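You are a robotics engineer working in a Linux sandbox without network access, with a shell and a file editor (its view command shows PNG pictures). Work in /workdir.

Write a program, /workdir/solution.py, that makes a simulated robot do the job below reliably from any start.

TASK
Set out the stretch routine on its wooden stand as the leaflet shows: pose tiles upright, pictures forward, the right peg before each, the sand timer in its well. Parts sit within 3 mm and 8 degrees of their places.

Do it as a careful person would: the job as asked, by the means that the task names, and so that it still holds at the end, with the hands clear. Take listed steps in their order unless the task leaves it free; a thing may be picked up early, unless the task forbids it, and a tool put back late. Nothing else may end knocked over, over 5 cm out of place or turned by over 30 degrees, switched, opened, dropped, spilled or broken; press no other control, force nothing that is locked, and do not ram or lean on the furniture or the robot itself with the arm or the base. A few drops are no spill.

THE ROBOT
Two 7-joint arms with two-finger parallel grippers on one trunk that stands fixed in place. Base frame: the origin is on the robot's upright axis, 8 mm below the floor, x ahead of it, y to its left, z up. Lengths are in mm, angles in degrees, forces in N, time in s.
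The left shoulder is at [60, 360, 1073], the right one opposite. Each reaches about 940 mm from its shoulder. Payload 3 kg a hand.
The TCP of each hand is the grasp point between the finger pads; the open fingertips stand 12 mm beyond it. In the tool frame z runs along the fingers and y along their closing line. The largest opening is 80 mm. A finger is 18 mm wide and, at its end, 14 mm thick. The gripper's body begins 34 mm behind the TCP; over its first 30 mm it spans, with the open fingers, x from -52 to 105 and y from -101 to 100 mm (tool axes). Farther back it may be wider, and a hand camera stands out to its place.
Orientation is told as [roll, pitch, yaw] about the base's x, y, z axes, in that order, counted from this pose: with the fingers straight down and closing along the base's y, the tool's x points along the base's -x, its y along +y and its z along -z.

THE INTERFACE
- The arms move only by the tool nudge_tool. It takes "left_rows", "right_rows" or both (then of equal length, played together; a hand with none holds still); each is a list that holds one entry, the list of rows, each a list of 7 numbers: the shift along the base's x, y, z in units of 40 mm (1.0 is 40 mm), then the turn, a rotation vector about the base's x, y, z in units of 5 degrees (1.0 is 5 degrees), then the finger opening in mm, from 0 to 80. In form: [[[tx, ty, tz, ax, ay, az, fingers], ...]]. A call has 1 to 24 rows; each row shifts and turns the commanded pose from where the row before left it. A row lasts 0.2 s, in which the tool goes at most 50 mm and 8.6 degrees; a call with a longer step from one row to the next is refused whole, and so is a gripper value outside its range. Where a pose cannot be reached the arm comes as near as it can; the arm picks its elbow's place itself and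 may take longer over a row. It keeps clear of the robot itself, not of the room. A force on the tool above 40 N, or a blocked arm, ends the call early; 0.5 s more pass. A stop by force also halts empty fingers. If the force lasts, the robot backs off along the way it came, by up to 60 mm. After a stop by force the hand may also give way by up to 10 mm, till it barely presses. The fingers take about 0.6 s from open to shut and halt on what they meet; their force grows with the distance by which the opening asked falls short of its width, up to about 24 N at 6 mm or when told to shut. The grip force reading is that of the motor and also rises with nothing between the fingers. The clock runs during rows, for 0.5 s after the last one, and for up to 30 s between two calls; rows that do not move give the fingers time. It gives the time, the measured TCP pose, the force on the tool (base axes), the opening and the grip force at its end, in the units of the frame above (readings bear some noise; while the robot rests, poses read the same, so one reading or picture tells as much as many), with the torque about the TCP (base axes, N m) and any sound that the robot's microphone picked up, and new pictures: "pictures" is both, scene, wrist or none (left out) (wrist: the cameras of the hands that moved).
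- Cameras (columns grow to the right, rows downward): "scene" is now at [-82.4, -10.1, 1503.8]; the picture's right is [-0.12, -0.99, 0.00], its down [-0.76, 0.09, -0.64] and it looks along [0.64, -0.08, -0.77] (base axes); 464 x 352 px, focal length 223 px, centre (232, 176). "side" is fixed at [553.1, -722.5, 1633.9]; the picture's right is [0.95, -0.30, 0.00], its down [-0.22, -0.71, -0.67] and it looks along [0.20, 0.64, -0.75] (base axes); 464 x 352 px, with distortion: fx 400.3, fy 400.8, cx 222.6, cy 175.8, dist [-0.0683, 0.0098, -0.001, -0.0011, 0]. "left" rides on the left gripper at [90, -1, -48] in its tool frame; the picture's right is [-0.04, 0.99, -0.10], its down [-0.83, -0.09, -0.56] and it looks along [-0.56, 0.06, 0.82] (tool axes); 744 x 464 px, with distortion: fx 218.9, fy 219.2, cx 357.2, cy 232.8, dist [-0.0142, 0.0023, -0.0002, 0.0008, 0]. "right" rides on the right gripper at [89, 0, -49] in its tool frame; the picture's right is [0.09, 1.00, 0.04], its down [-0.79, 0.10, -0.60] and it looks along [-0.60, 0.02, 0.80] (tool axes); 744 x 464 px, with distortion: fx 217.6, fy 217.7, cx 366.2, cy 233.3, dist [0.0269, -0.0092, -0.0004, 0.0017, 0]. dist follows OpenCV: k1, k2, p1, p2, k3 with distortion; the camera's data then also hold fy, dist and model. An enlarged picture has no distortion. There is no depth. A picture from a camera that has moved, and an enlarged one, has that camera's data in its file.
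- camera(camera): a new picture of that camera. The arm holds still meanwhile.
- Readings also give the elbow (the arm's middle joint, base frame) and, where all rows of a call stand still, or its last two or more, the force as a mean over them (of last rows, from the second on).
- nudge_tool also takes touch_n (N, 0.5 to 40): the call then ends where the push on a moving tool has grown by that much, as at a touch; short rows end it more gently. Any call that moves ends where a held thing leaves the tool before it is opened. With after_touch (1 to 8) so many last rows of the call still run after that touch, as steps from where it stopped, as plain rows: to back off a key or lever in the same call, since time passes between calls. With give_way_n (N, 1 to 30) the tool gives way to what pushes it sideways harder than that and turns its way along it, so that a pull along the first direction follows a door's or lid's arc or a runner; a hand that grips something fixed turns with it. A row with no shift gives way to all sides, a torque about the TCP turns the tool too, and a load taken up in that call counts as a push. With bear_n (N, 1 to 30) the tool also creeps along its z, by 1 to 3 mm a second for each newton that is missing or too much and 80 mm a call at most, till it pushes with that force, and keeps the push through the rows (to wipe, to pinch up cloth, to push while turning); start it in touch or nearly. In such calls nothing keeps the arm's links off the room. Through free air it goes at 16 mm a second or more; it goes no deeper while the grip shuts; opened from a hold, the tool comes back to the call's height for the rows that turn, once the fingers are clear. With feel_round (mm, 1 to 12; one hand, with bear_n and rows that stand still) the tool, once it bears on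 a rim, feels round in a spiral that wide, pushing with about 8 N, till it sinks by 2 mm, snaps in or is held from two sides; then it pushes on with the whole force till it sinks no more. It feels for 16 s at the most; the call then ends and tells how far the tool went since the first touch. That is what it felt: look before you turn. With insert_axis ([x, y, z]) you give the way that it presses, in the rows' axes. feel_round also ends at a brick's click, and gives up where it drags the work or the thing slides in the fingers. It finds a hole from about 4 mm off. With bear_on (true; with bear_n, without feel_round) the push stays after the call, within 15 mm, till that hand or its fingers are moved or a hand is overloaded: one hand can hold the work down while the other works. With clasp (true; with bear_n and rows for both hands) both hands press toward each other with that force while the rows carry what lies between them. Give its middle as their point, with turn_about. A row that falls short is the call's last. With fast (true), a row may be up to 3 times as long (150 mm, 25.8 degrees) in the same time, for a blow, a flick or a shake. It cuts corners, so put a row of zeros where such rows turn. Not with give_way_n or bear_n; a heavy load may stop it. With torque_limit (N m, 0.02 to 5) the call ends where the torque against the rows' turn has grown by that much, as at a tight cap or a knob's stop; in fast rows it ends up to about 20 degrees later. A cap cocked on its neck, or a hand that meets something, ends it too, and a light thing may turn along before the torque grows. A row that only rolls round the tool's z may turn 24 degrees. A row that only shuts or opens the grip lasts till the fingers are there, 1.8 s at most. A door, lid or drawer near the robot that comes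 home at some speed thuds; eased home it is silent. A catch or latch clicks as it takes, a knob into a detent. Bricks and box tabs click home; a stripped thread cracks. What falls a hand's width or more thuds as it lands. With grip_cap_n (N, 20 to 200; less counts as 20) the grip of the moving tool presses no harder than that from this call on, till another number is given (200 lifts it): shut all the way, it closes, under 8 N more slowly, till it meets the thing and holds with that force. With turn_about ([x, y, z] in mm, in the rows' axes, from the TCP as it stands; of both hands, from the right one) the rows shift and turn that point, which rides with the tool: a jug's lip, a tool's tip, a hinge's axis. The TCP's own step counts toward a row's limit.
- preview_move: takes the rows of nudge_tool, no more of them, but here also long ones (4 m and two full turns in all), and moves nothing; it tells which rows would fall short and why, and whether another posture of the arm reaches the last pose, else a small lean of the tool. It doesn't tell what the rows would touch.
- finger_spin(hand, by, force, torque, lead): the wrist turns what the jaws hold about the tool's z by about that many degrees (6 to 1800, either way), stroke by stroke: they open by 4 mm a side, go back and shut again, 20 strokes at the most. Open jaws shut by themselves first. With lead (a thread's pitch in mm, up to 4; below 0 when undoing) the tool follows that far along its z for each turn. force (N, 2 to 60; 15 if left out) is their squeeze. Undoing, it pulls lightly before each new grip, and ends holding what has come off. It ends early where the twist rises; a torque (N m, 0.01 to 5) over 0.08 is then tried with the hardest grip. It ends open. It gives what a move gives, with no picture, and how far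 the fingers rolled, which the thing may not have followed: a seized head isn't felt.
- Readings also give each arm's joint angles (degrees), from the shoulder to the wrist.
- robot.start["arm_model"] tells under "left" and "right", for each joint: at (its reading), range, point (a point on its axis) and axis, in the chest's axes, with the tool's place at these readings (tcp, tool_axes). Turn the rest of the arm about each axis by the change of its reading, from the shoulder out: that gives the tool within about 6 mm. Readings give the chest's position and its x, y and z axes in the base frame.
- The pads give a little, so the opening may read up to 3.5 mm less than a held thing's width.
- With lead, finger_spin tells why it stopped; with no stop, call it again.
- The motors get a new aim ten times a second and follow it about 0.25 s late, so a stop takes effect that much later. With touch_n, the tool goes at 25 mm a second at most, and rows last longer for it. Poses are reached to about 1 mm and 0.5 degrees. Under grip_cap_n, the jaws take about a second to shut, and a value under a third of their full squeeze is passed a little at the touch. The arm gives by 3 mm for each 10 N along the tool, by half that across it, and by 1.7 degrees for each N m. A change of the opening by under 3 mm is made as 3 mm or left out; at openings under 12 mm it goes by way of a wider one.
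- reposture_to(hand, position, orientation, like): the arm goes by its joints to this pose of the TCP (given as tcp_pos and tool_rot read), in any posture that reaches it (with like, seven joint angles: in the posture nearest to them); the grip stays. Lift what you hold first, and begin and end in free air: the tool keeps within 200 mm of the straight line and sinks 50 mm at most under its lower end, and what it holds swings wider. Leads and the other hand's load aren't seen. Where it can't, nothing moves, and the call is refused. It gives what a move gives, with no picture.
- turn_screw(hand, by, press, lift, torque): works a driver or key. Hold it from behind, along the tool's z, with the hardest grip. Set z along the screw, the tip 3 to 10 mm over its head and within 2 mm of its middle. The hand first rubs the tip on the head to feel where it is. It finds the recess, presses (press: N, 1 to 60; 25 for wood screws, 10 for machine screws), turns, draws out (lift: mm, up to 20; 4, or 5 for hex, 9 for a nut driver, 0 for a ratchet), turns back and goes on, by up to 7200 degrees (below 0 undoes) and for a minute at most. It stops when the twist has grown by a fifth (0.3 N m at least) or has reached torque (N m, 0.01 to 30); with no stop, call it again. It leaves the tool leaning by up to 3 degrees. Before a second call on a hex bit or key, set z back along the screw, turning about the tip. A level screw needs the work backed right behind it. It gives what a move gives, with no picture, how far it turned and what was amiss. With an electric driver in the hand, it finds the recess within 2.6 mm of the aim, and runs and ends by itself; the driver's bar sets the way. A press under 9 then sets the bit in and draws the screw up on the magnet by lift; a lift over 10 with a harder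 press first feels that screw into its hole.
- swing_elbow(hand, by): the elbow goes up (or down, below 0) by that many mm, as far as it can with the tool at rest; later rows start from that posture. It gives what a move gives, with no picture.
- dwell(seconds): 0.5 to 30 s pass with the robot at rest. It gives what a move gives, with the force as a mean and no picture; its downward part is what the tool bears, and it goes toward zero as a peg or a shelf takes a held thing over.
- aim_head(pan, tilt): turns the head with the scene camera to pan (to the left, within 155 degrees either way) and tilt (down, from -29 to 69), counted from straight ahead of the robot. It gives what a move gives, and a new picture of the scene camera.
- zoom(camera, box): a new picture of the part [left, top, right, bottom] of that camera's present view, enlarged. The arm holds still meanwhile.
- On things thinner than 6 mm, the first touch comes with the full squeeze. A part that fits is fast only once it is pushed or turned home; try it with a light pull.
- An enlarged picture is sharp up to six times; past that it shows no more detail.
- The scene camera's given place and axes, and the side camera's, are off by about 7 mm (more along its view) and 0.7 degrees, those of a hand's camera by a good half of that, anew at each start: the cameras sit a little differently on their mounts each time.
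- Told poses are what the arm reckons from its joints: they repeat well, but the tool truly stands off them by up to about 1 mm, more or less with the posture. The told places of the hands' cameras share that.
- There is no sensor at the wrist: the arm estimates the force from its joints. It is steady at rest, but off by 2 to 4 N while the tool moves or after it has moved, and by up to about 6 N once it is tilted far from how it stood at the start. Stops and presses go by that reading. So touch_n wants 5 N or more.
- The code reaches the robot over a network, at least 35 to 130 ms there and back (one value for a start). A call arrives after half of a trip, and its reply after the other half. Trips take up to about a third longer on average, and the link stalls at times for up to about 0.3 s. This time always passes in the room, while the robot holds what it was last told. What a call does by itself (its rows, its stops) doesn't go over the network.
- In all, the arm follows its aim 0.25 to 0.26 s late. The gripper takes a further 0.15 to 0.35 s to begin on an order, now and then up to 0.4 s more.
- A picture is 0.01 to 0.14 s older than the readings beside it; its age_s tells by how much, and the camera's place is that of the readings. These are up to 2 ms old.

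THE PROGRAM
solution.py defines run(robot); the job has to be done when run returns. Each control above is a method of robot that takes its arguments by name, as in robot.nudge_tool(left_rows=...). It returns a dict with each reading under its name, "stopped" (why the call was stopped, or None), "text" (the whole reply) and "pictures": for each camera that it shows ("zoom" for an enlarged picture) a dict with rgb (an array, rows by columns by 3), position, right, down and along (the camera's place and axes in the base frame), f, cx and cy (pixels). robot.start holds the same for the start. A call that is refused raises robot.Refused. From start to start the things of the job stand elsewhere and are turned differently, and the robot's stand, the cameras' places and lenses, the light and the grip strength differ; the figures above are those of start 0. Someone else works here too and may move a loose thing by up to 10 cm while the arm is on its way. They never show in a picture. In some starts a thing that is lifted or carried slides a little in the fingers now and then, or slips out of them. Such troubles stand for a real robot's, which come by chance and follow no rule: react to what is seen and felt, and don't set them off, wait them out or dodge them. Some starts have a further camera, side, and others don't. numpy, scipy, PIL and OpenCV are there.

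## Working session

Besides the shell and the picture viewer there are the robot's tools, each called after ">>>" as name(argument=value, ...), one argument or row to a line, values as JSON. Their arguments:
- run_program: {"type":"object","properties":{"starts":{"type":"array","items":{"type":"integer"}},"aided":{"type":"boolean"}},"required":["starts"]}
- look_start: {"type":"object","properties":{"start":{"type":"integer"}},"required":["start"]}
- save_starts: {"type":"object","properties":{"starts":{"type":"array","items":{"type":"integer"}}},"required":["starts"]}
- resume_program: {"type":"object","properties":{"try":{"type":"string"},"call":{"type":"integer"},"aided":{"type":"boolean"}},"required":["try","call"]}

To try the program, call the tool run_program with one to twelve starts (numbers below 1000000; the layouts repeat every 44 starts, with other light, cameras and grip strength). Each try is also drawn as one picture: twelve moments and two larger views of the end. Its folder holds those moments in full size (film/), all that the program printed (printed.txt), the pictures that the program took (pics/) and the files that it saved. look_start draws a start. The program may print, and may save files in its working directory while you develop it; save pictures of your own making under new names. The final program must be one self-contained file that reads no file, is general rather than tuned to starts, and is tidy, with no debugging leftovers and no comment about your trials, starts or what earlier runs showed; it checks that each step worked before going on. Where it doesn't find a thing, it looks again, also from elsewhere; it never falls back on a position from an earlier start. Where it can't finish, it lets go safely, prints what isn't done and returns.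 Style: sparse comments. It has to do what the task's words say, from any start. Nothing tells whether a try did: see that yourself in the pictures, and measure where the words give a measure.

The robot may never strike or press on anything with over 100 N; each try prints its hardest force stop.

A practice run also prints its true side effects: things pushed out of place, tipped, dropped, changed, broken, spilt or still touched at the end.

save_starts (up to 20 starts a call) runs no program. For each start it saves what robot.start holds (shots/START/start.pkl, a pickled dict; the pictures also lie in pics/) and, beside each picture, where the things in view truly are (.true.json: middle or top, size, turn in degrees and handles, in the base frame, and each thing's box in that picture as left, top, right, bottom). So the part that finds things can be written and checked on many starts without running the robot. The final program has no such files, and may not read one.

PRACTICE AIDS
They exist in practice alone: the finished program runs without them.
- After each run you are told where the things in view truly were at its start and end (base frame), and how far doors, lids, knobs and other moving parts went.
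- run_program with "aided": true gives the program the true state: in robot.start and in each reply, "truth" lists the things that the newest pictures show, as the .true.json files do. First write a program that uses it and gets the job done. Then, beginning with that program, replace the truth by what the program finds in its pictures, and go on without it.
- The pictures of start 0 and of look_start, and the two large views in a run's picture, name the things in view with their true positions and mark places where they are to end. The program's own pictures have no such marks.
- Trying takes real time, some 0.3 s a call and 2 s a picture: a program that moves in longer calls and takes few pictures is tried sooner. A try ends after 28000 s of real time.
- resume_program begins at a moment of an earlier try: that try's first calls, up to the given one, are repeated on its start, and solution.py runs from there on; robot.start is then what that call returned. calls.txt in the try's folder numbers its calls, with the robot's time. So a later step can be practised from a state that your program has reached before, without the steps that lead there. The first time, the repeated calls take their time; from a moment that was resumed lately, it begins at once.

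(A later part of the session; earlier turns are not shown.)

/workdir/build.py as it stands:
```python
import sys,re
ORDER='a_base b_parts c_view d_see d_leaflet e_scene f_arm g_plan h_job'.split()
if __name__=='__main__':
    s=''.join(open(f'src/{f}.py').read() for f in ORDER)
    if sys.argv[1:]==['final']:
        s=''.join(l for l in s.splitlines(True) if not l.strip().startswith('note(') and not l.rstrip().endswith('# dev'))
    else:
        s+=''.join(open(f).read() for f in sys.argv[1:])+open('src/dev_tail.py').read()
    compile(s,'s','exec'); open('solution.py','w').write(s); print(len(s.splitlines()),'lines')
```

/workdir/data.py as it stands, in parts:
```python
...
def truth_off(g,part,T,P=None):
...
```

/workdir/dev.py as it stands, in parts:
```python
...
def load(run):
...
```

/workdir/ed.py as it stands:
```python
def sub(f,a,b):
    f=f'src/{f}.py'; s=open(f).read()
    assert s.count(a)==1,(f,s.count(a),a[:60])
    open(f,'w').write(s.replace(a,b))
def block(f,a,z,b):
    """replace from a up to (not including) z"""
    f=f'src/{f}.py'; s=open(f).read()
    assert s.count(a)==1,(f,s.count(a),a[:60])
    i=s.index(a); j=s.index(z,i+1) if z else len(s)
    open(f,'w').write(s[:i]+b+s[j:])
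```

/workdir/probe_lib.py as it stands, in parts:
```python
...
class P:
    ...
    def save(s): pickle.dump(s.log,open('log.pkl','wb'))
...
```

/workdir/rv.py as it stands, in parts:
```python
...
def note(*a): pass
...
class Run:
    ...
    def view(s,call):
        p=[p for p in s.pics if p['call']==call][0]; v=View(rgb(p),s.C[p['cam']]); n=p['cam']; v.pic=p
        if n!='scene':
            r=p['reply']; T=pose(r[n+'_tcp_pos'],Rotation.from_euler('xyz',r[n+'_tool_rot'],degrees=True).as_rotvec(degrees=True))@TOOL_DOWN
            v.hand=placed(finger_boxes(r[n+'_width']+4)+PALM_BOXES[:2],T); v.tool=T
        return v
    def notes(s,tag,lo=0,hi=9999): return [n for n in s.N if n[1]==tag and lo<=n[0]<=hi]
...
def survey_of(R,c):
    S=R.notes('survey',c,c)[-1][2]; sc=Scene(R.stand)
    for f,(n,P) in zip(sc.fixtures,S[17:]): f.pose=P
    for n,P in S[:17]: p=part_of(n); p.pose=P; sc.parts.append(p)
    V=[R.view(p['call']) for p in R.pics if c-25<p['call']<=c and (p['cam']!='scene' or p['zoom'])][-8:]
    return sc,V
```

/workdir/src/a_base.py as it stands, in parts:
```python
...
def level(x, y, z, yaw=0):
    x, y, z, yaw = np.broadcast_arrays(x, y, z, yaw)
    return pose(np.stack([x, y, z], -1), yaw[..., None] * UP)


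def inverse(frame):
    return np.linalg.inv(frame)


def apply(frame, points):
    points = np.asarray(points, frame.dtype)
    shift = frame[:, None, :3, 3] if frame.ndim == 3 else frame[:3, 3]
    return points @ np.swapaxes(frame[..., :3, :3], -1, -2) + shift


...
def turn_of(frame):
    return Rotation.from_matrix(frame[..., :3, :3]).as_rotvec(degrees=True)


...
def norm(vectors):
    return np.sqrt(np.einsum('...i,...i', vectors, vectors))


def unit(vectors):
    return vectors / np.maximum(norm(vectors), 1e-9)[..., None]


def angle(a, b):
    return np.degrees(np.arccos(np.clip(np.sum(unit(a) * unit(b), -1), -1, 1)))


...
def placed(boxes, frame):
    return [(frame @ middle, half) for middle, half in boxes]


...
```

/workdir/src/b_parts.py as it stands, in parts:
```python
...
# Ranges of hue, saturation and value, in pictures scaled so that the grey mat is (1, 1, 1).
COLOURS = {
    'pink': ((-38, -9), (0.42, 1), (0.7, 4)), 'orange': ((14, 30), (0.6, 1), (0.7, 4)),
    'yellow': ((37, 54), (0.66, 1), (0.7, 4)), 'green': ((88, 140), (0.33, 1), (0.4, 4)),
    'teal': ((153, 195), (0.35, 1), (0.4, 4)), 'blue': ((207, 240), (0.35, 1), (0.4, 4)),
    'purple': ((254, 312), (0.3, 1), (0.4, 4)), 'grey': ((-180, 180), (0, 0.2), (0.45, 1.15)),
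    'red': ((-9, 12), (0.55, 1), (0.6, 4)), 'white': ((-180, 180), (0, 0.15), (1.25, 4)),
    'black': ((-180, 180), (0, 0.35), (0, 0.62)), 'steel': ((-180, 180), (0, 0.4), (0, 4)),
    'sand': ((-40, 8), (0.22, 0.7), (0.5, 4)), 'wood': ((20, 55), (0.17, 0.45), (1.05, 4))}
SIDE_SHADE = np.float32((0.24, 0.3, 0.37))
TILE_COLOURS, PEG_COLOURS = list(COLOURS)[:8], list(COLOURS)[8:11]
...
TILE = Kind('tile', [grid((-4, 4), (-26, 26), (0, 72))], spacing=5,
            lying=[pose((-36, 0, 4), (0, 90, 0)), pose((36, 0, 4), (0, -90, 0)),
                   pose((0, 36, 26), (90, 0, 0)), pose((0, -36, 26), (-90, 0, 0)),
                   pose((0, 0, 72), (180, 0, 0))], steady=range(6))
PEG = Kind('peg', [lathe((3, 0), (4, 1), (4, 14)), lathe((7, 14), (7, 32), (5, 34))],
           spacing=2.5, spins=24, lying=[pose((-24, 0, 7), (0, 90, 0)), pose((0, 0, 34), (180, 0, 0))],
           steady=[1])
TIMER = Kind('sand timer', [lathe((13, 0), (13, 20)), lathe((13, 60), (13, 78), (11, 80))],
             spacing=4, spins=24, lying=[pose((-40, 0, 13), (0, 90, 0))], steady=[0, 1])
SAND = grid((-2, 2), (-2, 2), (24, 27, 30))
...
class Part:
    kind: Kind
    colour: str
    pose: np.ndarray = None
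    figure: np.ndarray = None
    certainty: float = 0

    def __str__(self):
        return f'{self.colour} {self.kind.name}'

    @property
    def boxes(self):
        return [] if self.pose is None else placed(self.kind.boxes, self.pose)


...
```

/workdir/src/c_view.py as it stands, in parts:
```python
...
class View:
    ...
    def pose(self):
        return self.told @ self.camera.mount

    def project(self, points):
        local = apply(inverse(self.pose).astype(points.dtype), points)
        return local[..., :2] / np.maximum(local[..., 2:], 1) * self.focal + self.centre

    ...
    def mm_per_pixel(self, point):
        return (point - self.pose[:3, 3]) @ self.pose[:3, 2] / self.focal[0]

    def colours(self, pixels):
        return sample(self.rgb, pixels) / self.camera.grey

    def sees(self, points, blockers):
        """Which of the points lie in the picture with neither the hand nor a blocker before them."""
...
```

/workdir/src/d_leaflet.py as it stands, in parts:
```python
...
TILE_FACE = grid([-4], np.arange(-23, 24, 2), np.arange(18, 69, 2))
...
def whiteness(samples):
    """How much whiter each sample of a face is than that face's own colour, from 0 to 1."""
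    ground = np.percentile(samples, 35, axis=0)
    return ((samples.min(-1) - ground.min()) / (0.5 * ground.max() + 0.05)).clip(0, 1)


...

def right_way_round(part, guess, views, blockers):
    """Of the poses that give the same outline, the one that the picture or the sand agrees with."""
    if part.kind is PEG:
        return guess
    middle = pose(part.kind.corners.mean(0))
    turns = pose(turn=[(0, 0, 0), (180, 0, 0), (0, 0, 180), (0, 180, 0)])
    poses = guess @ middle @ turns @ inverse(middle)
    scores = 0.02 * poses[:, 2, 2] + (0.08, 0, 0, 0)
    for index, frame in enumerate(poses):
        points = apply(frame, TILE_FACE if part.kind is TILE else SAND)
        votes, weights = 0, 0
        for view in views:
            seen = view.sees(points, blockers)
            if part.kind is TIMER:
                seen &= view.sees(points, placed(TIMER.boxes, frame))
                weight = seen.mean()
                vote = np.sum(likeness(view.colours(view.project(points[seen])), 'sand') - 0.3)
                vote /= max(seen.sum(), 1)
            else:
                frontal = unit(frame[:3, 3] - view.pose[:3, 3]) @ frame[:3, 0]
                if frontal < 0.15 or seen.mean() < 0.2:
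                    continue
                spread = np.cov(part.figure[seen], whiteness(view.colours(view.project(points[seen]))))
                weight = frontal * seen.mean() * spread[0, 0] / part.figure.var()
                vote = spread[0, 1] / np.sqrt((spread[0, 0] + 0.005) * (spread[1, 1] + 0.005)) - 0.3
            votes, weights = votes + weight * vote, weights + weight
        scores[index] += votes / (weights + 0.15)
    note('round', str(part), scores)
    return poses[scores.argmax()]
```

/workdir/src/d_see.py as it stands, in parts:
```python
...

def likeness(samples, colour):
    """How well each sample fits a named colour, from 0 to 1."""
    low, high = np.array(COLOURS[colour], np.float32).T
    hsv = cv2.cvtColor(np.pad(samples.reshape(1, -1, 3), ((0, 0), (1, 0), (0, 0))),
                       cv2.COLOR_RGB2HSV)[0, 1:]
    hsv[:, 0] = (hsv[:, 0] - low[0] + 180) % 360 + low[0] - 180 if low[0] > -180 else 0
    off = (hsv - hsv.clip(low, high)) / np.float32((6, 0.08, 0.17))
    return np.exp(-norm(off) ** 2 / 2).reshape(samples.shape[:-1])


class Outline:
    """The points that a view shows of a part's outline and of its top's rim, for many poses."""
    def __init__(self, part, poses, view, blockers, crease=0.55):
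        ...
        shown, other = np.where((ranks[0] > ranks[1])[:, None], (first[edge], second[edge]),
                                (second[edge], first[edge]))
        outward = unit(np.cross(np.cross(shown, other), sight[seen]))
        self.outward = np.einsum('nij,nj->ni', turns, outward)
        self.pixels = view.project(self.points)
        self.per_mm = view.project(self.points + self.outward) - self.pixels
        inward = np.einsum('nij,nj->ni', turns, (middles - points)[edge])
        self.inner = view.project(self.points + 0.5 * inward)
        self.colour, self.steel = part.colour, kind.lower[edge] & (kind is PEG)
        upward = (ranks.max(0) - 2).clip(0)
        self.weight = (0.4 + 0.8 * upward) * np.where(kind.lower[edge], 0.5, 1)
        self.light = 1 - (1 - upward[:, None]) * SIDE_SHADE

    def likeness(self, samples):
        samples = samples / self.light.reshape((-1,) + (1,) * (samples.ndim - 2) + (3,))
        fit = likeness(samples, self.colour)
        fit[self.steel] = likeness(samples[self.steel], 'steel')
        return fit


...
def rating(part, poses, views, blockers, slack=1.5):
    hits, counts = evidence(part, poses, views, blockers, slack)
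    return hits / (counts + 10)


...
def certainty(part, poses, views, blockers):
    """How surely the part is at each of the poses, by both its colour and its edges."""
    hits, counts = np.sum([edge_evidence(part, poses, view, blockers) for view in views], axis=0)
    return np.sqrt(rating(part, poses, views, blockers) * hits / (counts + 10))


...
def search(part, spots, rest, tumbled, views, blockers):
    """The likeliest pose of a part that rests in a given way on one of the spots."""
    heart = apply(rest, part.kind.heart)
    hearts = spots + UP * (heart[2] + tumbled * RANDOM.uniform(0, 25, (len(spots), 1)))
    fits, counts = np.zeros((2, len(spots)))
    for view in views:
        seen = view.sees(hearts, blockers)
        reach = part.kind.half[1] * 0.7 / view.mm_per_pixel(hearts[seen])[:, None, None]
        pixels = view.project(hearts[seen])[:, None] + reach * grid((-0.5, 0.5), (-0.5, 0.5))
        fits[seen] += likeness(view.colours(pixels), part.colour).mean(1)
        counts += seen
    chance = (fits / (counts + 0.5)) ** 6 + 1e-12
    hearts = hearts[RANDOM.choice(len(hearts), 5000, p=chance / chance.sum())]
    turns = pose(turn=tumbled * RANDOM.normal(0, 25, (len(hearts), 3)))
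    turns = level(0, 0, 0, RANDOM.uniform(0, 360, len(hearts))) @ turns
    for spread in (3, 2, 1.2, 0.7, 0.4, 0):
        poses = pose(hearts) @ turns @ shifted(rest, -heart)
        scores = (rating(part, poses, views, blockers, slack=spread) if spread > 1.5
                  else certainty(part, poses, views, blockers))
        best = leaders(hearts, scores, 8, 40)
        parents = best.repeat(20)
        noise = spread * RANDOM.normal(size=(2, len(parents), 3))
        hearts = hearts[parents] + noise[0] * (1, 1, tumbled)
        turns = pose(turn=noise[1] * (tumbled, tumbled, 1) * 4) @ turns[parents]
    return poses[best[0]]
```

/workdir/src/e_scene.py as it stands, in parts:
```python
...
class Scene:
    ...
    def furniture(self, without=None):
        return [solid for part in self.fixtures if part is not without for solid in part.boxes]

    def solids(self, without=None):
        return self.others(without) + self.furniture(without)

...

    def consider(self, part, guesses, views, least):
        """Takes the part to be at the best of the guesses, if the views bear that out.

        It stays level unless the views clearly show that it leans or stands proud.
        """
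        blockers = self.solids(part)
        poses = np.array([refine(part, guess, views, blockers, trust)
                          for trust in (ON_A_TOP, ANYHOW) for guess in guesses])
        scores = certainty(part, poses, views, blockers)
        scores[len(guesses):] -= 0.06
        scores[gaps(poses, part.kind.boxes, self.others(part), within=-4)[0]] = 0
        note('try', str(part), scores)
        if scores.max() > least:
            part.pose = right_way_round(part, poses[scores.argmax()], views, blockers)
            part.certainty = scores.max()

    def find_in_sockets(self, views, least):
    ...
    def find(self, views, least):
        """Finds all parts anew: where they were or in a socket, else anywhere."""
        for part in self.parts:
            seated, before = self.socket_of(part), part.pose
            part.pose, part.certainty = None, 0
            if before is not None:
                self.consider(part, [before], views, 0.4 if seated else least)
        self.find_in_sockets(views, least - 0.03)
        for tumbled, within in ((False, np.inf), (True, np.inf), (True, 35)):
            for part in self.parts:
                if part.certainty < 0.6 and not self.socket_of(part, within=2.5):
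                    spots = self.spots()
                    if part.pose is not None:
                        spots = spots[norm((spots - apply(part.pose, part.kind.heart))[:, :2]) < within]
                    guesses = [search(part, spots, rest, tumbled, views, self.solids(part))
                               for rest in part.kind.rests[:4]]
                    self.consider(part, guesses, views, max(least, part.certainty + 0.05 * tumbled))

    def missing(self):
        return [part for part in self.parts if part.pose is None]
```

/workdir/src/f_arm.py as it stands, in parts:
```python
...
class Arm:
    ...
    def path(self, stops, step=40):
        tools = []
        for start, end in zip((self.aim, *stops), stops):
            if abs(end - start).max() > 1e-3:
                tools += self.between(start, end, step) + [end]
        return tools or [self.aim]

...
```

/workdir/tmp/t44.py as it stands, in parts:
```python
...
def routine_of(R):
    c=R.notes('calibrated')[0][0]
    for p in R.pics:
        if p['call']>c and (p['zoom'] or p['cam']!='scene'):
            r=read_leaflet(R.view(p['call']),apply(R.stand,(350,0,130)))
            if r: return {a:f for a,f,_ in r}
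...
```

View /workdir/tmp/a.png

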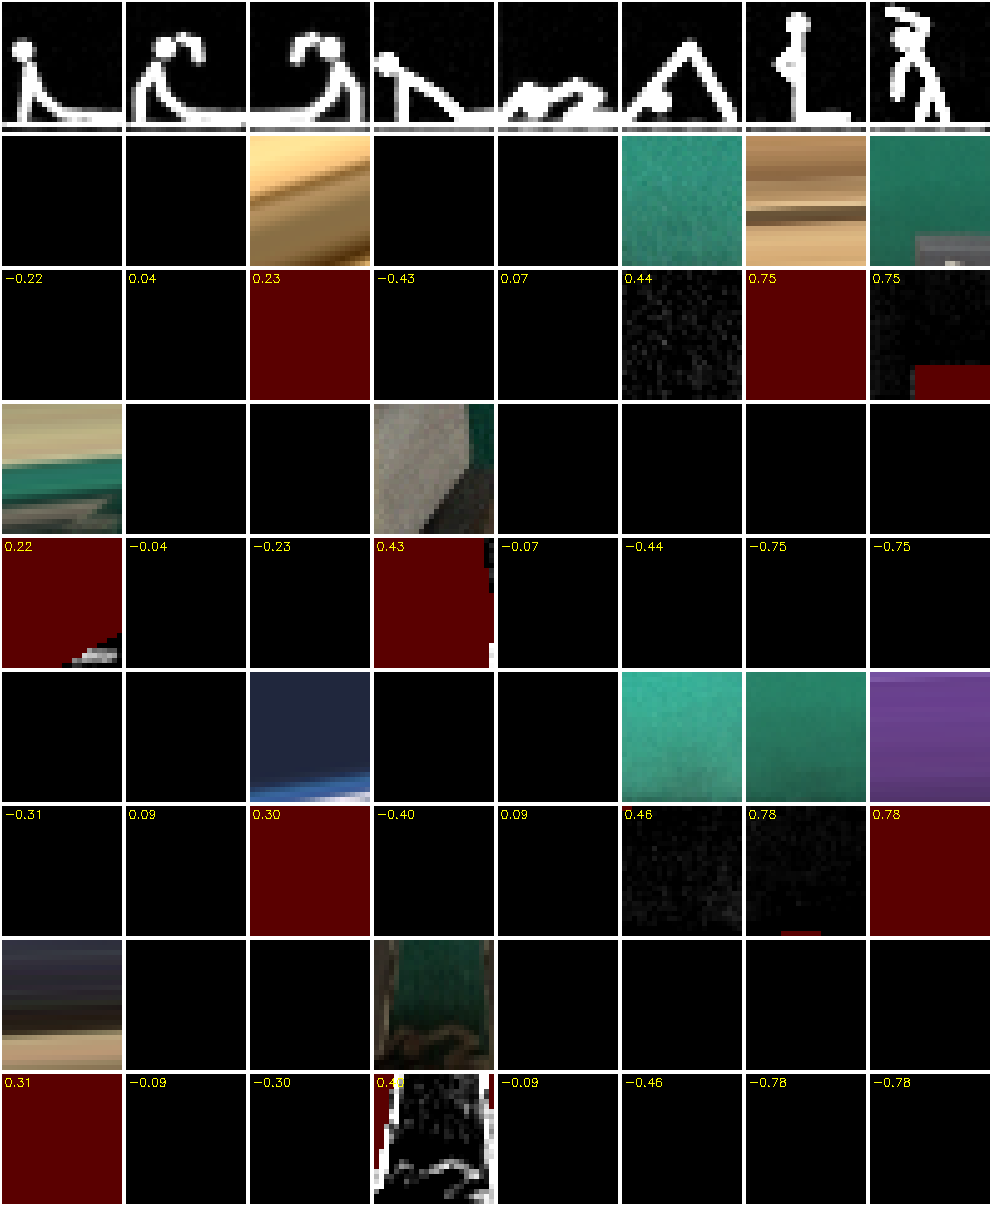

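```bash
cd /workdir && export OMP_NUM_THREADS=1; cat > tmp/t45.py <<'EOF'
import sys,os; sys.path.insert(0,'.'); sys.path.insert(0,'tmp')
from t44 import *
from multiprocessing import Pool
def one(run):
    out=[]
    try: R=Run(run); F=routine_of(R)
    except Exception as e: print(run,e); return out
    S=[n[0] for n in R.notes('survey')]
    for c in sorted(set(S[:3]+S[-1:])):
        sc,V=survey_of(R,c); T=[t for v in V[::-1] for t in v.pic['reply'].get('truth') or []]
        for p in sc.parts:
            if p.kind is PEG or p.pose is None: continue
            mid=pose(p.kind.corners.mean(0)); P=p.pose@mid@pose(turn=[(0,0,0),(180,0,0),(0,0,180),(0,180,0)])@inverse(mid)
            true=0
            if p.kind is TILE:
                if T:
                    off,t=truth_off(globals(),p,T)
                    if off is None or norm(off)>8: continue
                    if t['tilt']>20: true=-1
                    else: true=int(np.argmin(norm(turn_of(inverse(level(0,0,0,t['yaw']+90))@P))))
                elif run=='018_start29' and p.colour=='teal': true=2
            rows=[]
            for i,fr in enumerate(P):
                pts=apply(fr,TILE_FACE if p.kind is TILE else SAND)
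                for v in V:
                    seen=v.sees(pts,sc.solids(p)+(placed(TIMER.boxes,fr) if p.kind is TIMER else []))
                    f=unit(fr[:3,3]-v.pose[:3,3])@fr[:3,0]
                    if seen.any() and (f>.15 or p.kind is TIMER): rows.append((i,f,seen,v.colours(v.project(pts[seen])),v.mm_per_pixel(pts[0])))
            out.append((run,c,p.kind.name,p.colour,true,P[:,2,2],F.get(p.colour),rows))
    return out
if __name__=='__main__':
    runs=sorted(r for r in os.listdir('runs') if r[:3] in('015','016','017','018'))
    with Pool(2) as P: res=sum(P.map(one,runs,1),[])
    pickle.dump(res,open('tmp/round.pkl','wb')); print(len(res))
EOF
time python tmp/t45.py
cat > tmp/t46.py <<'EOF'
import sys; sys.path.insert(0,'.')
from rv import *
res=pickle.load(open('tmp/round.pkl','rb'))
def old(fig,rows):
    v,w=np.zeros((2,4))
    for i,f,seen,col,_ in rows:
        if seen.mean()<.2: continue
        s=np.cov(fig[seen],whiteness(col)); k=f*seen.mean()*s[0,0]/fig.var()
        v[i]+=k*(s[0,1]/np.sqrt((s[0,0]+.005)*(s[1,1]+.005))-.3); w[i]+=k
    return v/(w+.15)
def new(fig,rows,th=.25,fl=.03):
    v=np.zeros(4)
    for i,f,seen,col,_ in rows:
        if seen.mean()<.2: continue
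        (a,b),(_,c)=np.cov(fig[seen],whiteness(col))
        v[i]+=f*seen.mean()*(b-th*a)/(c-b*b/(a+1e-3)+fl)
    return v
for name,fn in (('old',old),('new',new),('new.3',lambda *a:new(*a,.3,.03)),('new.3/.015',lambda *a:new(*a,.3,.015)),('new.35',lambda *a:new(*a,.35,.03))):
    M=[];U=[]
    for run,c,k,col,true,up,fig,rows in res:
        if k!='tile' or true<0: continue
        s=fn(fig,rows); same=[true,true^1]; other=[i for i in range(4) if i not in same]
        M.append((s[same].max()-s[other].max(),run[:3]+'_'+run[9:],c,col,true,s.round(2).tolist())); U.append((s[true]-s[true^1],run[:3]+'_'+run[9:],c,col,true,s.round(2).tolist()))
    M.sort(); U.sort(); print(name,len(M),'side',np.percentile([m[0] for m in M],[0,.5,2,10,50]).round(2).tolist(),'up',np.percentile([m[0] for m in U],[0,.5,2,10,50]).round(2).tolist())
    if name in('old','new.3'):
        for m in M[:3]+U[:3]: print('   ',round(m[0],2),*m[1:])
T=[]
for run,c,k,col,true,up,fig,rows in res:
    if k=='tile': continue
    v,w=np.zeros((2,4))
    for i,f,seen,cl,_ in rows: v[i]+=seen.mean()*(likeness(cl,'sand').mean()-.3); w[i]+=seen.mean()
    s=v/(w+.15); T.append((round(s[0]-s[1],2),round(v[0]-v[1],2),run,c,up[0].round(1)))
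T.sort(); print(len(T),T[:6],np.median([t[:2] for t in T],0))
EOF
python tmp/t46.py | sed 's/np.float64//g'
```

```text
1262
old 1099 side [0.02, 0.14, 0.22, 0.36, 0.55] up [-0.03, 0.0, 0.0, 0.36, 0.72]
    0.02 018_29 752 teal 2 [-0.3, -0.25, -0.23, -0.34]
    0.09 016_48 179 green 0 [-0.05, -0.06, -0.34, -0.15]
    0.1 017_103 121 teal 0 [0.19, -0.49, -0.31, 0.09]
    -0.03 015_14 204 grey 0 [-0.03, 0.0, -0.36, -0.2]
    -0.01 016_48 147 green 0 [-0.05, -0.04, -0.34, -0.16]
    0.0 015_1 50 teal 0 [0.0, 0.0, -0.21, -0.33]
new 1099 side [0.37, 0.44, 0.6, 0.85, 1.54] up [-0.04, 0.0, 0.0, 0.26, 1.59]
new.3 1099 side [0.38, 0.45, 0.58, 0.88, 1.51] up [-0.04, 0.0, 0.0, 0.25, 1.52]
    0.38 017_107 108 green 0 [0.22, -0.28, -0.46, -0.16]
    0.39 018_20 49 green 0 [0.24, -0.29, -0.41, -0.14]
    0.44 017_103 121 teal 0 [0.29, -0.96, -0.36, -0.14]
    -0.04 016_51 49 pink 0 [-0.08, -0.04, -0.79, -0.98]
    -0.02 015_14 204 grey 0 [-0.02, 0.0, -1.66, -1.28]
    -0.0 016_48 147 green 0 [-0.02, -0.01, -1.0, -1.1]
new.3/.015 1099 side [0.5, 0.58, 0.75, 1.19, 2.2] up [-0.06, 0.0, 0.0, 0.3, 1.94]
new.35 1099 side [0.39, 0.42, 0.58, 0.88, 1.48] up [-0.04, 0.0, 0.0, 0.24, 1.45]
141 [((-0.03), (-0.24), '016_start52', 133, (-0.3)), ((-0.03), (-0.18), '016_start52', 116, (-0.3)), ((0.66), (1.81), '018_start22', 52, (1.0)), ((0.67), (2.04), '018_start22', 80, (1.0)), ((0.67), (2.1), '016_start51', 49, (1.0)), ((0.67), (2.1), '016_start51', 102, (1.0))] [0.85 3.14]
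real	0m36.114s
user	1m7.014s
sys	0m1.115s
```

```bash
cd /workdir && cat > tmp/e3.py <<'EOF'
import sys; sys.path.insert(0,'.')
from ed import *
block('d_leaflet','def right_way_round',None,'''def figure_vote(part, frame, view, blockers):
    """How much a view speaks for the tile's figure being where this pose has it, or against."""
    points = apply(frame, TILE_FACE)
    seen = view.sees(points, blockers)
    frontal = unit(frame[:3, 3] - view.pose[:3, 3]) @ frame[:3, 0]
    if frontal < 0.15 or seen.mean() < 0.2:
        return 0
    white = whiteness(view.colours(view.project(points[seen])))
    (expected, shared), (_, found) = np.cov(part.figure[seen], white)
    unexplained = found - shared ** 2 / (expected + 1e-3)
    return frontal * seen.mean() * (shared - 0.3 * expected) / (unexplained + 0.02)


def sand_vote(part, frame, view, blockers):
    """The same for the timer's sand."""
    points = apply(frame, SAND)
    seen = view.sees(points, blockers + placed(part.kind.boxes, frame))
    return np.sum(likeness(view.colours(view.project(points[seen])), 'sand') - 0.3) / len(points)


def right_way_round(part, views, blockers):
    """Of the poses that give the same outline, the one that the figure or the sand agrees with."""
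    middle, vote = pose(part.kind.corners.mean(0)), figure_vote if part.kind is TILE else sand_vote
    turns = pose(turn=[(0, 0, 0), (180, 0, 0), (0, 0, 180), (0, 180, 0)])
    poses = part.pose @ middle @ turns @ inverse(middle)
    votes = [sum(vote(part, frame, view, blockers) for view in views) for frame in poses]
    note('round', str(part), np.array(votes))
    return poses[np.argmax(0.03 * poses[:, 2, 2] + (0.12, 0, 0, 0) + votes)]
''')
sub('e_scene',"""            part.pose = right_way_round(part, poses[scores.argmax()], views, blockers)
            part.certainty = scores.max()
""","""            part.pose, part.certainty = poses[scores.argmax()], scores.max()
""")
sub('e_scene',"""max(least, part.certainty + 0.05 * tumbled))
""","""max(least, part.certainty + 0.05 * tumbled))
        for part in self.parts:
            if part.pose is not None and part.kind is not PEG:
                part.pose = right_way_round(part, views, self.solids(part))
""")
EOF
python tmp/e3.py && python build.py && export OMP_NUM_THREADS=1 && python summ.py $(cd runs; ls -d 018*) | sed -E 's/ \[survey ([0-9]+) missing \[\]\]/ S/g' | cut -c1-210
```

```text
1839 lines
== 018_start20
379 white peg c1.2 l w14 l30 ->stand g(-0,13.3) SLIDE@404[-2.  0.  2.] -2 -3 ok
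== 018_start21
420 red peg c1.3 r w14 l20 ->stand !428 the white sand timer does not seem to be where it was S
== 018_start22
52 pink tile c1.3 l w52 l10 ->stand !58 the white sand timer does not seem to be where it was S
102 orange tile c2.1 l w52 l20 ->stand g(0,51.2) SLIDE@115[-4.  0.  9.] !REGRIP
139 yellow tile c2.3 r w52 l20 ->stand g(-1,51.2) SLIDE@156[-3.  0.  6.] 0 ok
187 teal tile c1.0 l w52 l20 ->stand g(-0,52.0) SLIDE@198[-5.  0. 13.] FAIL !199 the teal tile has slipped out of the fingers S
384 black peg c1.1 r w14 l30 ->stand g(-0,12.9) FAIL !398 the black peg has slipped out of the fingers S
471 black peg c2.9 r w14 l35 ->stand !478 the black peg does not seem to be where it was S
499 black peg c3.4 r w14 l35 ->stand g(0,12.5) FAIL 0 ok !527 the right arm did not get there: out of reach S
== 018_start23
301 red peg c1.1 l w14 l30 ->stand !306 the white peg does not seem to be where it was S
553 white peg c3.7 r w14 l25 ->stand g(-0,12.7) SLIDE@568[1. 0. 3.] SLIDE@573[-2.  0. -3.] SLIDE@577[-9.  0.  5.] -2 -13 ok S
== 018_start24
52 orange tile c1.4 r w52 l20 ->stand g(-0,51.9) FAIL !64 the orange tile has slipped out of the fingers S
82 orange tile c14.2 r w72 l4 ->stand !88 the white sand timer does not seem to be where it was S
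199 pink tile c3.1 r w52 l0 ->stand g(-1,51.9) FAIL !215 the pink tile has slipped out of the fingers S
473 grey tile c2.1 r w52 l20 ->stand g(0,51.3) SLIDE@491[-3.  0.  5.] -2 -1 ok
== 018_start25
313 blue tile c2.2 r w52 l20 ->stand g(-0,51.4) 17 PECK1 ok
== 018_start26
== 018_start27
513 red peg c3.8 r w14 l25 ->stand g(0,13.0) SLIDE@533[-9.  0.  4.] -3 -12 ok S
== 018_start28
51 pink tile c1.6 l w52 l0 ->stand g(0,52.0) SLIDE@63[-1.  0. 11.] -1 ok
210 grey tile c2.3 r w52 l0 ->stand g(-0,51.3) FAIL !224 the grey tile has slipped out of the fingers S
== 018_start29
== 018_start30
49 pink tile c1.2 l w52 l10 ->stand g(0,52.1) SLIDE@60[-3.  0. 14.] 1 ok
208 grey tile c2.1 r w52 l20 ->stand g(0,51.3) SLIDE@228[-4.  0.  8.] -2 -3 ok
444 white sand timer c1.0 l w26 l30 ->stand g(0,25.8) SLIDE@455[-10.   0.  18.] !REGRIP !458 the white sand timer could not be lifted safely S
== 018_start31
119 yellow tile c3.0 r w52 l30 ->stand g(1,51.4) FAIL !132 the yellow tile has slipped out of the fingers S
228 green tile c2.1 r w52 l20 ->stand g(-0,51.4) SLIDE@239[-4.  0.  8.] !REGRIP -1 -1 ok
482 red peg c1.1 r w14 l30 ->stand g(0,13.0) FAIL !496 the red peg has slipped out of the fingers S
515 red peg c1.1 r w14 l30 ->stand g(-1,13.0) FAIL !531 the red peg has slipped out of the fingers S
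630 red peg c3.9 r w14 l25 ->stand g(0,12.6) SLIDE@643[1. 0. 3.] SLIDE@647[-9.  0.  6.] SLIDE@651[-7.  0.  5.] -3 -5 ok
```

```bash
cd /workdir && export OMP_NUM_THREADS=1; cat > tmp/t47.py <<'EOF'
import sys,os; sys.path.insert(0,'.'); sys.path.insert(0,'tmp')
import rv
from rv import *
from multiprocessing import Pool
def hsv(c):
    h=cv2.cvtColor(np.float32(c).reshape(1,1,3),cv2.COLOR_RGB2HSV)[0,0]; h[0]=(h[0]+44)%360-44; return h
def one(run):
    out=[]
    R=Run(run); c=R.notes('survey')[0][0]; sc,V=survey_of(R,c)
    for p in sc.parts:
        if p.pose is None: print(run,p,'missing'); continue
        cs=[];ws=[]
        for v in V:
            o=Outline(p,p.pose[None],v,sc.solids(p)); k=~o.steel
            cs.append((v.colours(o.pixels-o.per_mm*2)/o.light)[k])
        out.append((run,str(p),hsv(np.median(np.concatenate(cs),0)),certainty(p,p.pose[None],V,sc.solids(p))[0],rating(p,p.pose[None],V,sc.solids(p))[0]))
    return out
if __name__=='__main__':
    runs=sorted(r for r in os.listdir('runs') if r[:3] in('014','015','016','017','018'))
    with Pool(2) as P: res=sum(P.map(one,runs,1),[])
    print(len(runs))
    for n in sorted({r[1] for r in res}):
        r=[x for x in res if x[1]==n]; H=np.array([x[2] for x in r]); C=np.array([x[3:] for x in r])
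        print(f'{n:17s} hue {H[:,0].min():.0f}..{H[:,0].max():.0f} sd{H[:,0].std():.1f} sat {H[:,1].min():.2f}..{H[:,1].max():.2f} val {H[:,2].min():.2f}..{H[:,2].max():.2f} cert {C[:,0].min():.2f} {np.median(C[:,0]):.2f} rate {C[:,1].min():.2f}',r[C[:,0].argmin()][0],COLOURS[n.split()[0]])
EOF
python tmp/t47.py
```

```text
48
black peg         hue -27..309 sd76.0 sat 0.01..0.25 val 0.33..0.63 cert 0.55 0.69 rate 0.58 014_start55 ((-180, 180), (0, 0.35), (0, 0.62))
blue tile         hue 210..225 sd3.4 sat 0.44..0.70 val 0.98..1.82 cert 0.59 0.68 rate 0.57 014_start59 ((207, 240), (0.35, 1), (0.4, 4))
green tile        hue 107..135 sd6.6 sat 0.39..0.59 val 0.90..1.46 cert 0.63 0.68 rate 0.67 014_start59 ((88, 140), (0.33, 1), (0.4, 4))
grey tile         hue -25..291 sd79.0 sat 0.00..0.11 val 0.62..1.20 cert 0.45 0.63 rate 0.39 015_start12 ((-180, 180), (0, 0.2), (0.45, 1.15))
orange tile       hue 15..36 sd5.2 sat 0.59..0.89 val 1.19..2.26 cert 0.62 0.69 rate 0.63 014_start47 ((14, 30), (0.6, 1), (0.7, 4))
pink tile         hue -37..-7 sd6.5 sat 0.50..0.70 val 1.07..2.27 cert 0.55 0.66 rate 0.53 018_start24 ((-38, -9), (0.42, 1), (0.7, 4))
purple tile       hue 262..286 sd4.9 sat 0.40..0.57 val 1.11..1.75 cert 0.62 0.66 rate 0.67 014_start59 ((254, 312), (0.3, 1), (0.4, 4))
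red peg           hue -10..15 sd6.5 sat 0.59..0.89 val 1.23..2.04 cert 0.49 0.72 rate 0.67 015_start14 ((-9, 12), (0.55, 1), (0.6, 4))
teal tile         hue 163..187 sd6.6 sat 0.48..0.79 val 0.86..1.63 cert 0.63 0.68 rate 0.66 015_start14 ((153, 195), (0.35, 1), (0.4, 4))
white peg         hue 10..235 sd30.3 sat 0.00..0.09 val 1.72..2.52 cert 0.58 0.64 rate 0.63 015_start1 ((-180, 180), (0, 0.15), (1.25, 4))
white sand timer  hue -33..305 sd66.0 sat 0.02..0.13 val 1.42..2.10 cert 0.51 0.60 rate 0.53 018_start21 ((-180, 180), (0, 0.15), (1.25, 4))
yellow tile       hue 37..51 sd3.6 sat 0.68..0.91 val 1.24..2.12 cert 0.60 0.67 rate 0.70 018_start20 ((37, 54), (0.66, 1), (0.7, 4))
```

```bash
cd /workdir && export OMP_NUM_THREADS=1; cat >> tmp/t47.py <<'EOF'
    if 'v' in sys.argv:
        D={(r[0],r[1]):r for r in res}
        print(sorted((round(float(D[r,'orange tile'][2][0])),round(float(D[r,'yellow tile'][2][0])),r[1:3]+'_'+r[9:]) for r in runs)[-12:])
        print(sorted(round(float(D[r,'yellow tile'][2][0])) for r in runs))
        print(sorted((round(float(D[r,'grey tile'][3]),2),round(float(D[r,'grey tile'][2][2]),2),r[1:3]+'_'+r[9:]) for r in runs)[:8])
        print(sorted((round(float(r[3]),2),r[1],r[0][1:3]+'_'+r[0][9:]) for r in res if 'grey' not in r[1])[:8])
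EOF
python tmp/t47.py v | tail -4; cat tmp/t34.py; cat tmp/t31.py
```

```text
[(29, 45, '14_55'), (29, 46, '18_26'), (29, 49, '15_3'), (29, 50, '16_61'), (30, 47, '16_51'), (30, 48, '14_45'), (30, 49, '18_21'), (31, 50, '17_93'), (31, 50, '18_24'), (33, 47, '14_56'), (33, 50, '17_91'), (36, 51, '18_31')]
[37, 37, 39, 40, 40, 41, 41, 41, 41, 42, 42, 42, 42, 42, 42, 42, 42, 43, 43, 43, 43, 44, 45, 45, 45, 45, 46, 46, 46, 46, 47, 47, 47, 47, 48, 48, 48, 48, 49, 49, 49, 49, 50, 50, 50, 50, 50, 51]
[(0.45, 1.2, '15_12'), (0.5, 1.05, '18_23'), (0.5, 1.11, '15_10'), (0.53, 1.03, '15_5'), (0.53, 1.16, '17_100'), (0.55, 1.04, '14_49'), (0.57, 0.94, '15_14'), (0.58, 1.03, '17_98')]
[(0.49, 'red peg', '15_14'), (0.51, 'white sand timer', '18_21'), (0.54, 'red peg', '18_27'), (0.54, 'white sand timer', '14_59'), (0.55, 'black peg', '14_55'), (0.55, 'pink tile', '18_24'), (0.55, 'white sand timer', '16_53'), (0.55, 'white sand timer', '16_60')]
import sys,time; sys.path.insert(0,'.')
from rv import *
import rv
from multiprocessing import Pool
def one(a):
    run,call=a.split(':')[:2]; call=int(call); R=Run(run)
    if call==0: call=R.notes('survey')[0][0]
    sc,V=survey_of(R,call); T=[t for v in V[::-1] for t in v.pic['reply'].get('truth') or []]
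    rv.right_way_round=lambda p,g,*a:g
    was=[p.pose for p in sc.parts]; t0=time.time()
    if a.count(':')>1:
        for p in sc.parts: p.pose=None
    sc.find(V,.48); out=f'{a} {time.time()-t0:.0f}s'
    for p,w in zip(sc.parts,was):
        if p.pose is None: out+=f' | {p} MISSING'; continue
        if sc.socket_of(p,2.5): continue
        off,t=truth_off(vars(rv),p,T)
        out+=f' | {p} {p.certainty:.2f} tilt{angle(p.pose[:3,2],UP):.0f}'+(f'/{t["tilt"]} e{norm(off):.1f}' if t else '')
    return out
with Pool(2) as P:
    for r in P.imap(one,sys.argv[1:]): print(r,flush=True)
import sys,time; sys.path.insert(0,'.')
from rv import *
import rv,glob
from multiprocessing import Pool
class A: pass
def old(j,a,v): j.check_hold(a,v)
def new(j,arm,view):
    blockers=j.scene.solids()
    slides = grid(np.arange(-22, 23), [0], np.arange(-22, 23))
    downs = unit(np.linspace(-arm.taken[2, :3], -arm.pose[2, :3], 9) * (1, 0, 1))
    along = slides @ downs.T
    askew = np.sqrt((norm(slides) ** 2 - abs(along).max(1) ** 2).clip(0))
    least = 4.5 if arm.part.kind is TILE else 2.1
    doubt = (0.035 + 0.08 * (along.max(1) < 0) + 0.06 * (askew - 0.8).clip(0, 2))*(norm(slides) > least)
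    scores = closeness(arm.part, arm.pose @ pose(slides) @ arm.apparent, view, blockers)-doubt
    best=np.r_[np.argsort(-scores)[:12],np.argmax(scores-doubt*100),np.argmin(norm(slides))]
    nudges=grid((-0.5,0,0.5),np.arange(-1.2,1.3,0.4),(-0.5,0,0.5))
    fine=closeness(arm.part, arm.pose @ pose((slides[best,None]+nudges).reshape(-1,3)) @ arm.apparent, view, blockers).reshape(len(best),-1).max(1)
    slide=slides[best[np.argmax(fine-doubt[best])]]
    if norm(slide) > least:
        arm.held, arm.apparent = shifted(arm.held, slide), shifted(arm.apparent, slide)
VAR=[(old,1),(new,1),(new,0)]
def one(run):
  R=Run(run); out=[]; j=Job.__new__(Job); j.scene=Scene(R.stand); j.close_up=lambda a,v:v
  for n in R.N:
    if n[1]=='reference':
        v=R.view(n[0]); arms=[]
        for f,ref in VAR:
            a=A(); a.part=part_of(n[2]); a.held=inverse(v.tool)@n[3]; a.taken=v.tool; a.apparent=inverse(v.tool)@n[4] if ref else a.held; arms.append(a)
        h0=a.held; ep=n[0]
    if n[1]=='hold':
        v=R.view(n[0]); T=[p for p in R.pics if p['call']<=n[0] and not p['zoom']][-1]['reply'].get('truth'); row=[]
        for (f,ref),a in zip(VAR,arms):
            a.pose=v.tool; f(j,a,v); row.append((a.held-h0)[:3,3])
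        off=truth_off(vars(rv),a.part,T,v.tool@h0)[0] if T else None
        out.append((run,ep,n[0],n[2],None if off is None or norm(off)>30 else -off@v.tool[:3,:3],row))
  return out
if __name__=='__main__':
  runs=[r[5:] for p in sys.argv[1:] for r in sorted(glob.glob(f'runs/{p}*'))]
  with Pool(2) as P: res=sum(P.map(one,runs,1),[])
  pickle.dump(res,open('tmp/hold.pkl','wb')); print(len(res),sum(r[4] is not None for r in res))
  last={r[:2]:r for r in res}
  bad=np.zeros(len(VAR),int)
  for r in last.values():
    t=r[4] if r[4] is not None else np.zeros(3); e=norm((np.array(r[5])-t)*(1,0,1))>3.2; bad+=e
    if e.any(): print(r[0],r[2],r[3],'true',None if r[4] is None else t.round(0),*[x[[0,2]].astype(int) for x in r[5]])
  print(len(last),bad,'true slides',sum(r[4] is not None and norm(r[4])>5 for r in last.values()))
```

```bash
cd /workdir && export OMP_NUM_THREADS=1; cat > tmp/t48.py <<'EOF'
import sys,os; sys.path.insert(0,'.'); sys.path.insert(0,'tmp')
import t47,t44,rv
from t47 import *
def two(run):
    R=Run(run); G=[]; w=whiteness
    rv.whiteness=lambda s:np.percentile(s,35,axis=0)
    F=t44.routine_of(R); r=t47.one(run); D={x[1].split()[0]:x[2][0] for x in r}
    return [[D[c] for c in TILE_COLOURS[:7]+['red']],[hsv(F[c])[0] for c in TILE_COLOURS[:8]]]
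runs=sorted(r for r in os.listdir('runs') if r[:3] in('014','015','016','017','018'))
with Pool(2) as P: A=np.array(P.map(two,runs,1))
np.set_printoptions(precision=2,suppress=True,linewidth=160); np.save('tmp/hues.npy',A)
print('mean',A.mean(0),'sd',A.std(0)); print(np.corrcoef(A[:,0].T)); print('leaflet corr',[round(float(np.corrcoef(A[:,0,i],A[:,1,i])[0,1]),2) for i in range(7)])
print('leaflet range',A[:,1,:3].min(0),A[:,1,:3].max(0)); d=A[:,0,2]-A[:,0,1]; print('y-o',d.min(),d.max())
for i in (0,7): k=np.polyfit(A[:,0,i],A[:,0,1:3].mean(1),1); print(k,np.std(A[:,0,1:3].mean(1)-np.polyval(k,A[:,0,i])))
EOF
python tmp/t48.py
```

```text
mean [[-22.16  24.01  44.76 118.69 176.23 219.81 273.12   3.28]
 [-25.45  23.95  44.76 122.75 175.83 218.41 270.56 214.43]] sd [[6.55 5.16 3.63 6.64 6.6  3.43 4.94 6.61]
 [6.57 4.79 3.56 5.72 6.67 3.26 3.69 8.38]]
[[1.   0.89 0.85 0.77 0.83 0.75 0.51 0.29]
 [0.89 1.   0.9  0.73 0.87 0.73 0.5  0.3 ]
 [0.85 0.9  1.   0.75 0.91 0.77 0.43 0.28]
 [0.77 0.73 0.75 1.   0.8  0.6  0.4  0.2 ]
 [0.83 0.87 0.91 0.8  1.   0.75 0.44 0.3 ]
 [0.75 0.73 0.77 0.6  0.75 1.   0.31 0.19]
 [0.51 0.5  0.43 0.4  0.44 0.31 1.   0.14]
 [0.29 0.3  0.28 0.2  0.3  0.19 0.14 1.  ]]
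leaflet corr [0.25, 0.24, 0.21, 0.22, 0.15, 0.16, -0.02]
leaflet range [-36.29  15.42  38.87] [-14.12  33.63  52.51]
y-o 14.780792 25.553032
[ 0.59 47.41] 1.8832998219443116
[ 0.2  33.75] 4.084804322190029
```

```bash
cd /workdir && cat > tmp/e4.py <<'EOF'
import sys; sys.path.insert(0,'.')
from ed import *
block('b_parts',"COLOURS = {","SIDE_SHADE =","""COLOURS = {
    'pink': ((-36, -9), (0.42, 1), (0.7, 4)), 'orange': ((16, 32), (0.6, 1), (0.7, 4)),
    'yellow': ((37, 53), (0.66, 1), (0.7, 4)), 'green': ((92, 142), (0.33, 1), (0.4, 4)),
    'teal': ((155, 195), (0.35, 1), (0.4, 4)), 'blue': ((205, 238), (0.35, 1), (0.4, 4)),
    'purple': ((254, 308), (0.3, 1), (0.4, 4)), 'grey': ((-180, 180), (0, 0.2), (0.45, 1.15)),
    'red': ((-10, 14), (0.55, 1), (0.6, 4)), 'white': ((-180, 180), (0, 0.15), (1.25, 4)),
    'black': ((-180, 180), (0, 0.35), (0, 0.62)), 'steel': ((-180, 180), (0, 0.4), (0, 4)),
    'sand': ((-40, 8), (0.22, 0.7), (0.5, 4)), 'wood': ((20, 55), (0.17, 0.45), (1.05, 4))}
""")
sub('b_parts',"""    certainty: float = 0
""","""    certainty: float = 0
    tint: float = 0
""")
sub('d_see',"""def likeness(samples, colour):
    \"\"\"How well each sample fits a named colour, from 0 to 1.\"\"\"
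""","""def likeness(samples, colour, tint=0):
    \"\"\"How well each sample fits a named colour with its hue turned by tint, from 0 to 1.\"\"\"
""")
sub('d_see',"hsv[:, 0] = (hsv[:, 0] - low[0] + 180)","hsv[:, 0] = (hsv[:, 0] - tint - low[0] + 180)")
sub('d_see',"self.colour, self.steel = part.colour, kind","self.part, self.steel = part, kind")
sub('d_see',"fit = likeness(samples, self.colour)","fit = likeness(samples, self.part.colour, self.part.tint)")
sub('d_see',"likeness(view.colours(pixels), part.colour)","likeness(view.colours(pixels), part.colour, part.tint)")
sub('e_scene',"""    def consider(self""","""    def learn_tint(self, views):
        \"\"\"Measures by how much the hues of all the tiles differ from the usual ones.\"\"\"
        tiles, tints = [part for part in self.parts if part.kind is TILE], np.arange(-24, 25, 4)
        poses = np.array([seat.pose for seat in self.sockets[TILE]])
        fits = [sum(rating(replace(tile, tint=tint), poses, views, self.furniture()).max()
                    for tile in tiles) for tint in tints]
        for tile in tiles:
            tile.tint = np.average(tints, weights=np.exp(10 * np.array(fits)))
        note('tint', tiles[0].tint)

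    def consider(self""")
sub('e_scene',"""else anywhere.\"\"\"
""","""else anywhere.\"\"\"
        if self.missing() == self.parts:
            self.learn_tint(views)
""")
EOF
python tmp/e4.py && python build.py && export OMP_NUM_THREADS=1 && cat > tmp/t49.py <<'EOF'
import sys,os,time; sys.path.insert(0,'.'); sys.path.insert(0,'tmp')
import t44,rv
from rv import *
from multiprocessing import Pool
def one(run):
    R=Run(run); F=t44.routine_of(R); sc,V=survey_of(R,R.notes('survey')[0][0]); was=[(str(p),p.pose) for p in sc.parts]
    s0=Scene(R.stand)
    for f,g in zip(sc.fixtures[2:],s0.fixtures[2:]): f.pose=g.pose
    for p in sc.parts: p.pose=None; p.figure=F.get(p.colour)
    t=time.time(); sc.find(V,.48); out=''
    for p in sc.parts:
        if p.pose is None: out+=f' | {p} MISSING'; continue
        d=min((norm(p.pose[:3,3]-P[:3,3]),norm(turn_of(inverse(P)@p.pose)) if p.kind is TILE else angle(P[:3,2],p.pose[:3,2])) for n,P in was if n==str(p))
        if d[0]>2.5 or d[1]>8: out+=f' | {p} {d[0]:.1f}mm {d[1]:.0f}deg'
        if p.certainty<.5: out+=f' | {p} cert {p.certainty:.2f}'
    return run,sc.parts[0].tint,out,time.time()-t
if __name__=='__main__':
    runs=sorted(r for r in os.listdir('runs') if r[:3] in('014','015','016','017','018')); A=np.load('tmp/hues.npy')
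    with Pool(2) as P: res=P.map(one,runs,1)
    t=np.array([r[1] for r in res]); print('tint',t.min(),t.max(),'orange',(A[:,0,1]-t).min(),(A[:,0,1]-t).max(),'yellow',(A[:,0,2]-t).min(),(A[:,0,2]-t).max(),'time',np.mean([r[3] for r in res]))
    for r in res:
        if r[2]: print(r[0],r[2])
EOF
timeout 570 python tmp/t49.py
```

```text
1852 lines
```

```bash
cd /workdir && export OMP_NUM_THREADS=1 && pkill -f t49.py; sed -i 's/    with Pool(2) as P: res=P.map(one,runs,1)/    res=[]\n    with Pool(2) as P:\n        for r in P.imap(one,runs): res.append(r); print(r[0],round(r[1]),round(r[3]),file=sys.stderr,flush=True)/' tmp/t49.py; true
```

```text
(no output)
```

```bash
cd /workdir && export OMP_NUM_THREADS=1 && grep -c imap tmp/t49.py; (python tmp/t49.py > tmp/o49.txt 2> tmp/e49.txt &) ; sleep 200; cat tmp/e49.txt | tr '\n' ';'; uptime
```

```text
1
014_start45 4 65;014_start47 -2 22;014_start49 -8 76;014_start50 1 62;014_start54 1 11;014_start55 0 46;014_start56 4 28; 10:16:23 up 10:05,  0 users,  load average: 2.82, 2.71, 2.15
```

```bash
cd /workdir && export OMP_NUM_THREADS=1 && ps aux --sort=-%cpu | head -6 | cut -c1-150; python - <<'EOF'
import sys; sys.path.insert(0,'.'); sys.path.insert(0,'tmp')
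import t49,cProfile,pstats
p=cProfile.Profile(); r=p.runcall(t49.one,'014_start45'); print(r)
s=pstats.Stats(p)
for k,v in sorted(s.stats.items(),key=lambda kv:-kv[1][3])[:12]: print(k[2],v[0],round(v[3],1))
EOF
```

```text
USER       PID %CPU %MEM    VSZ   RSS TTY      STAT START   TIME COMMAND
root      1543  0.5  0.0      0     0 ?        I    00:44   3:00 [kdamond.0]
root         1  0.4  0.3  66296 14112 ?        S<Ll 00:10   2:31 /process_api --firecracker-init --addr 0.0.0.0:2024 --max-ws-buffer-size 32768 --bloc
('014_start45', np.float64(4.197330975471483), ' | red peg 3.8mm 9deg', 99.20818257331848)
one 1 100.4
find 1 99.2
search 18 89.5
__init__ 5816 81.6
rating 250 61.4
evidence 250 61.4
certainty 93 48.6
sees 6248 35.0
edge_evidence 744 28.9
project 23918 9.6
einsum 150802 8.9
<built-in method numpy._core._multiarray_umath.c_einsum> 150802 8.9
```

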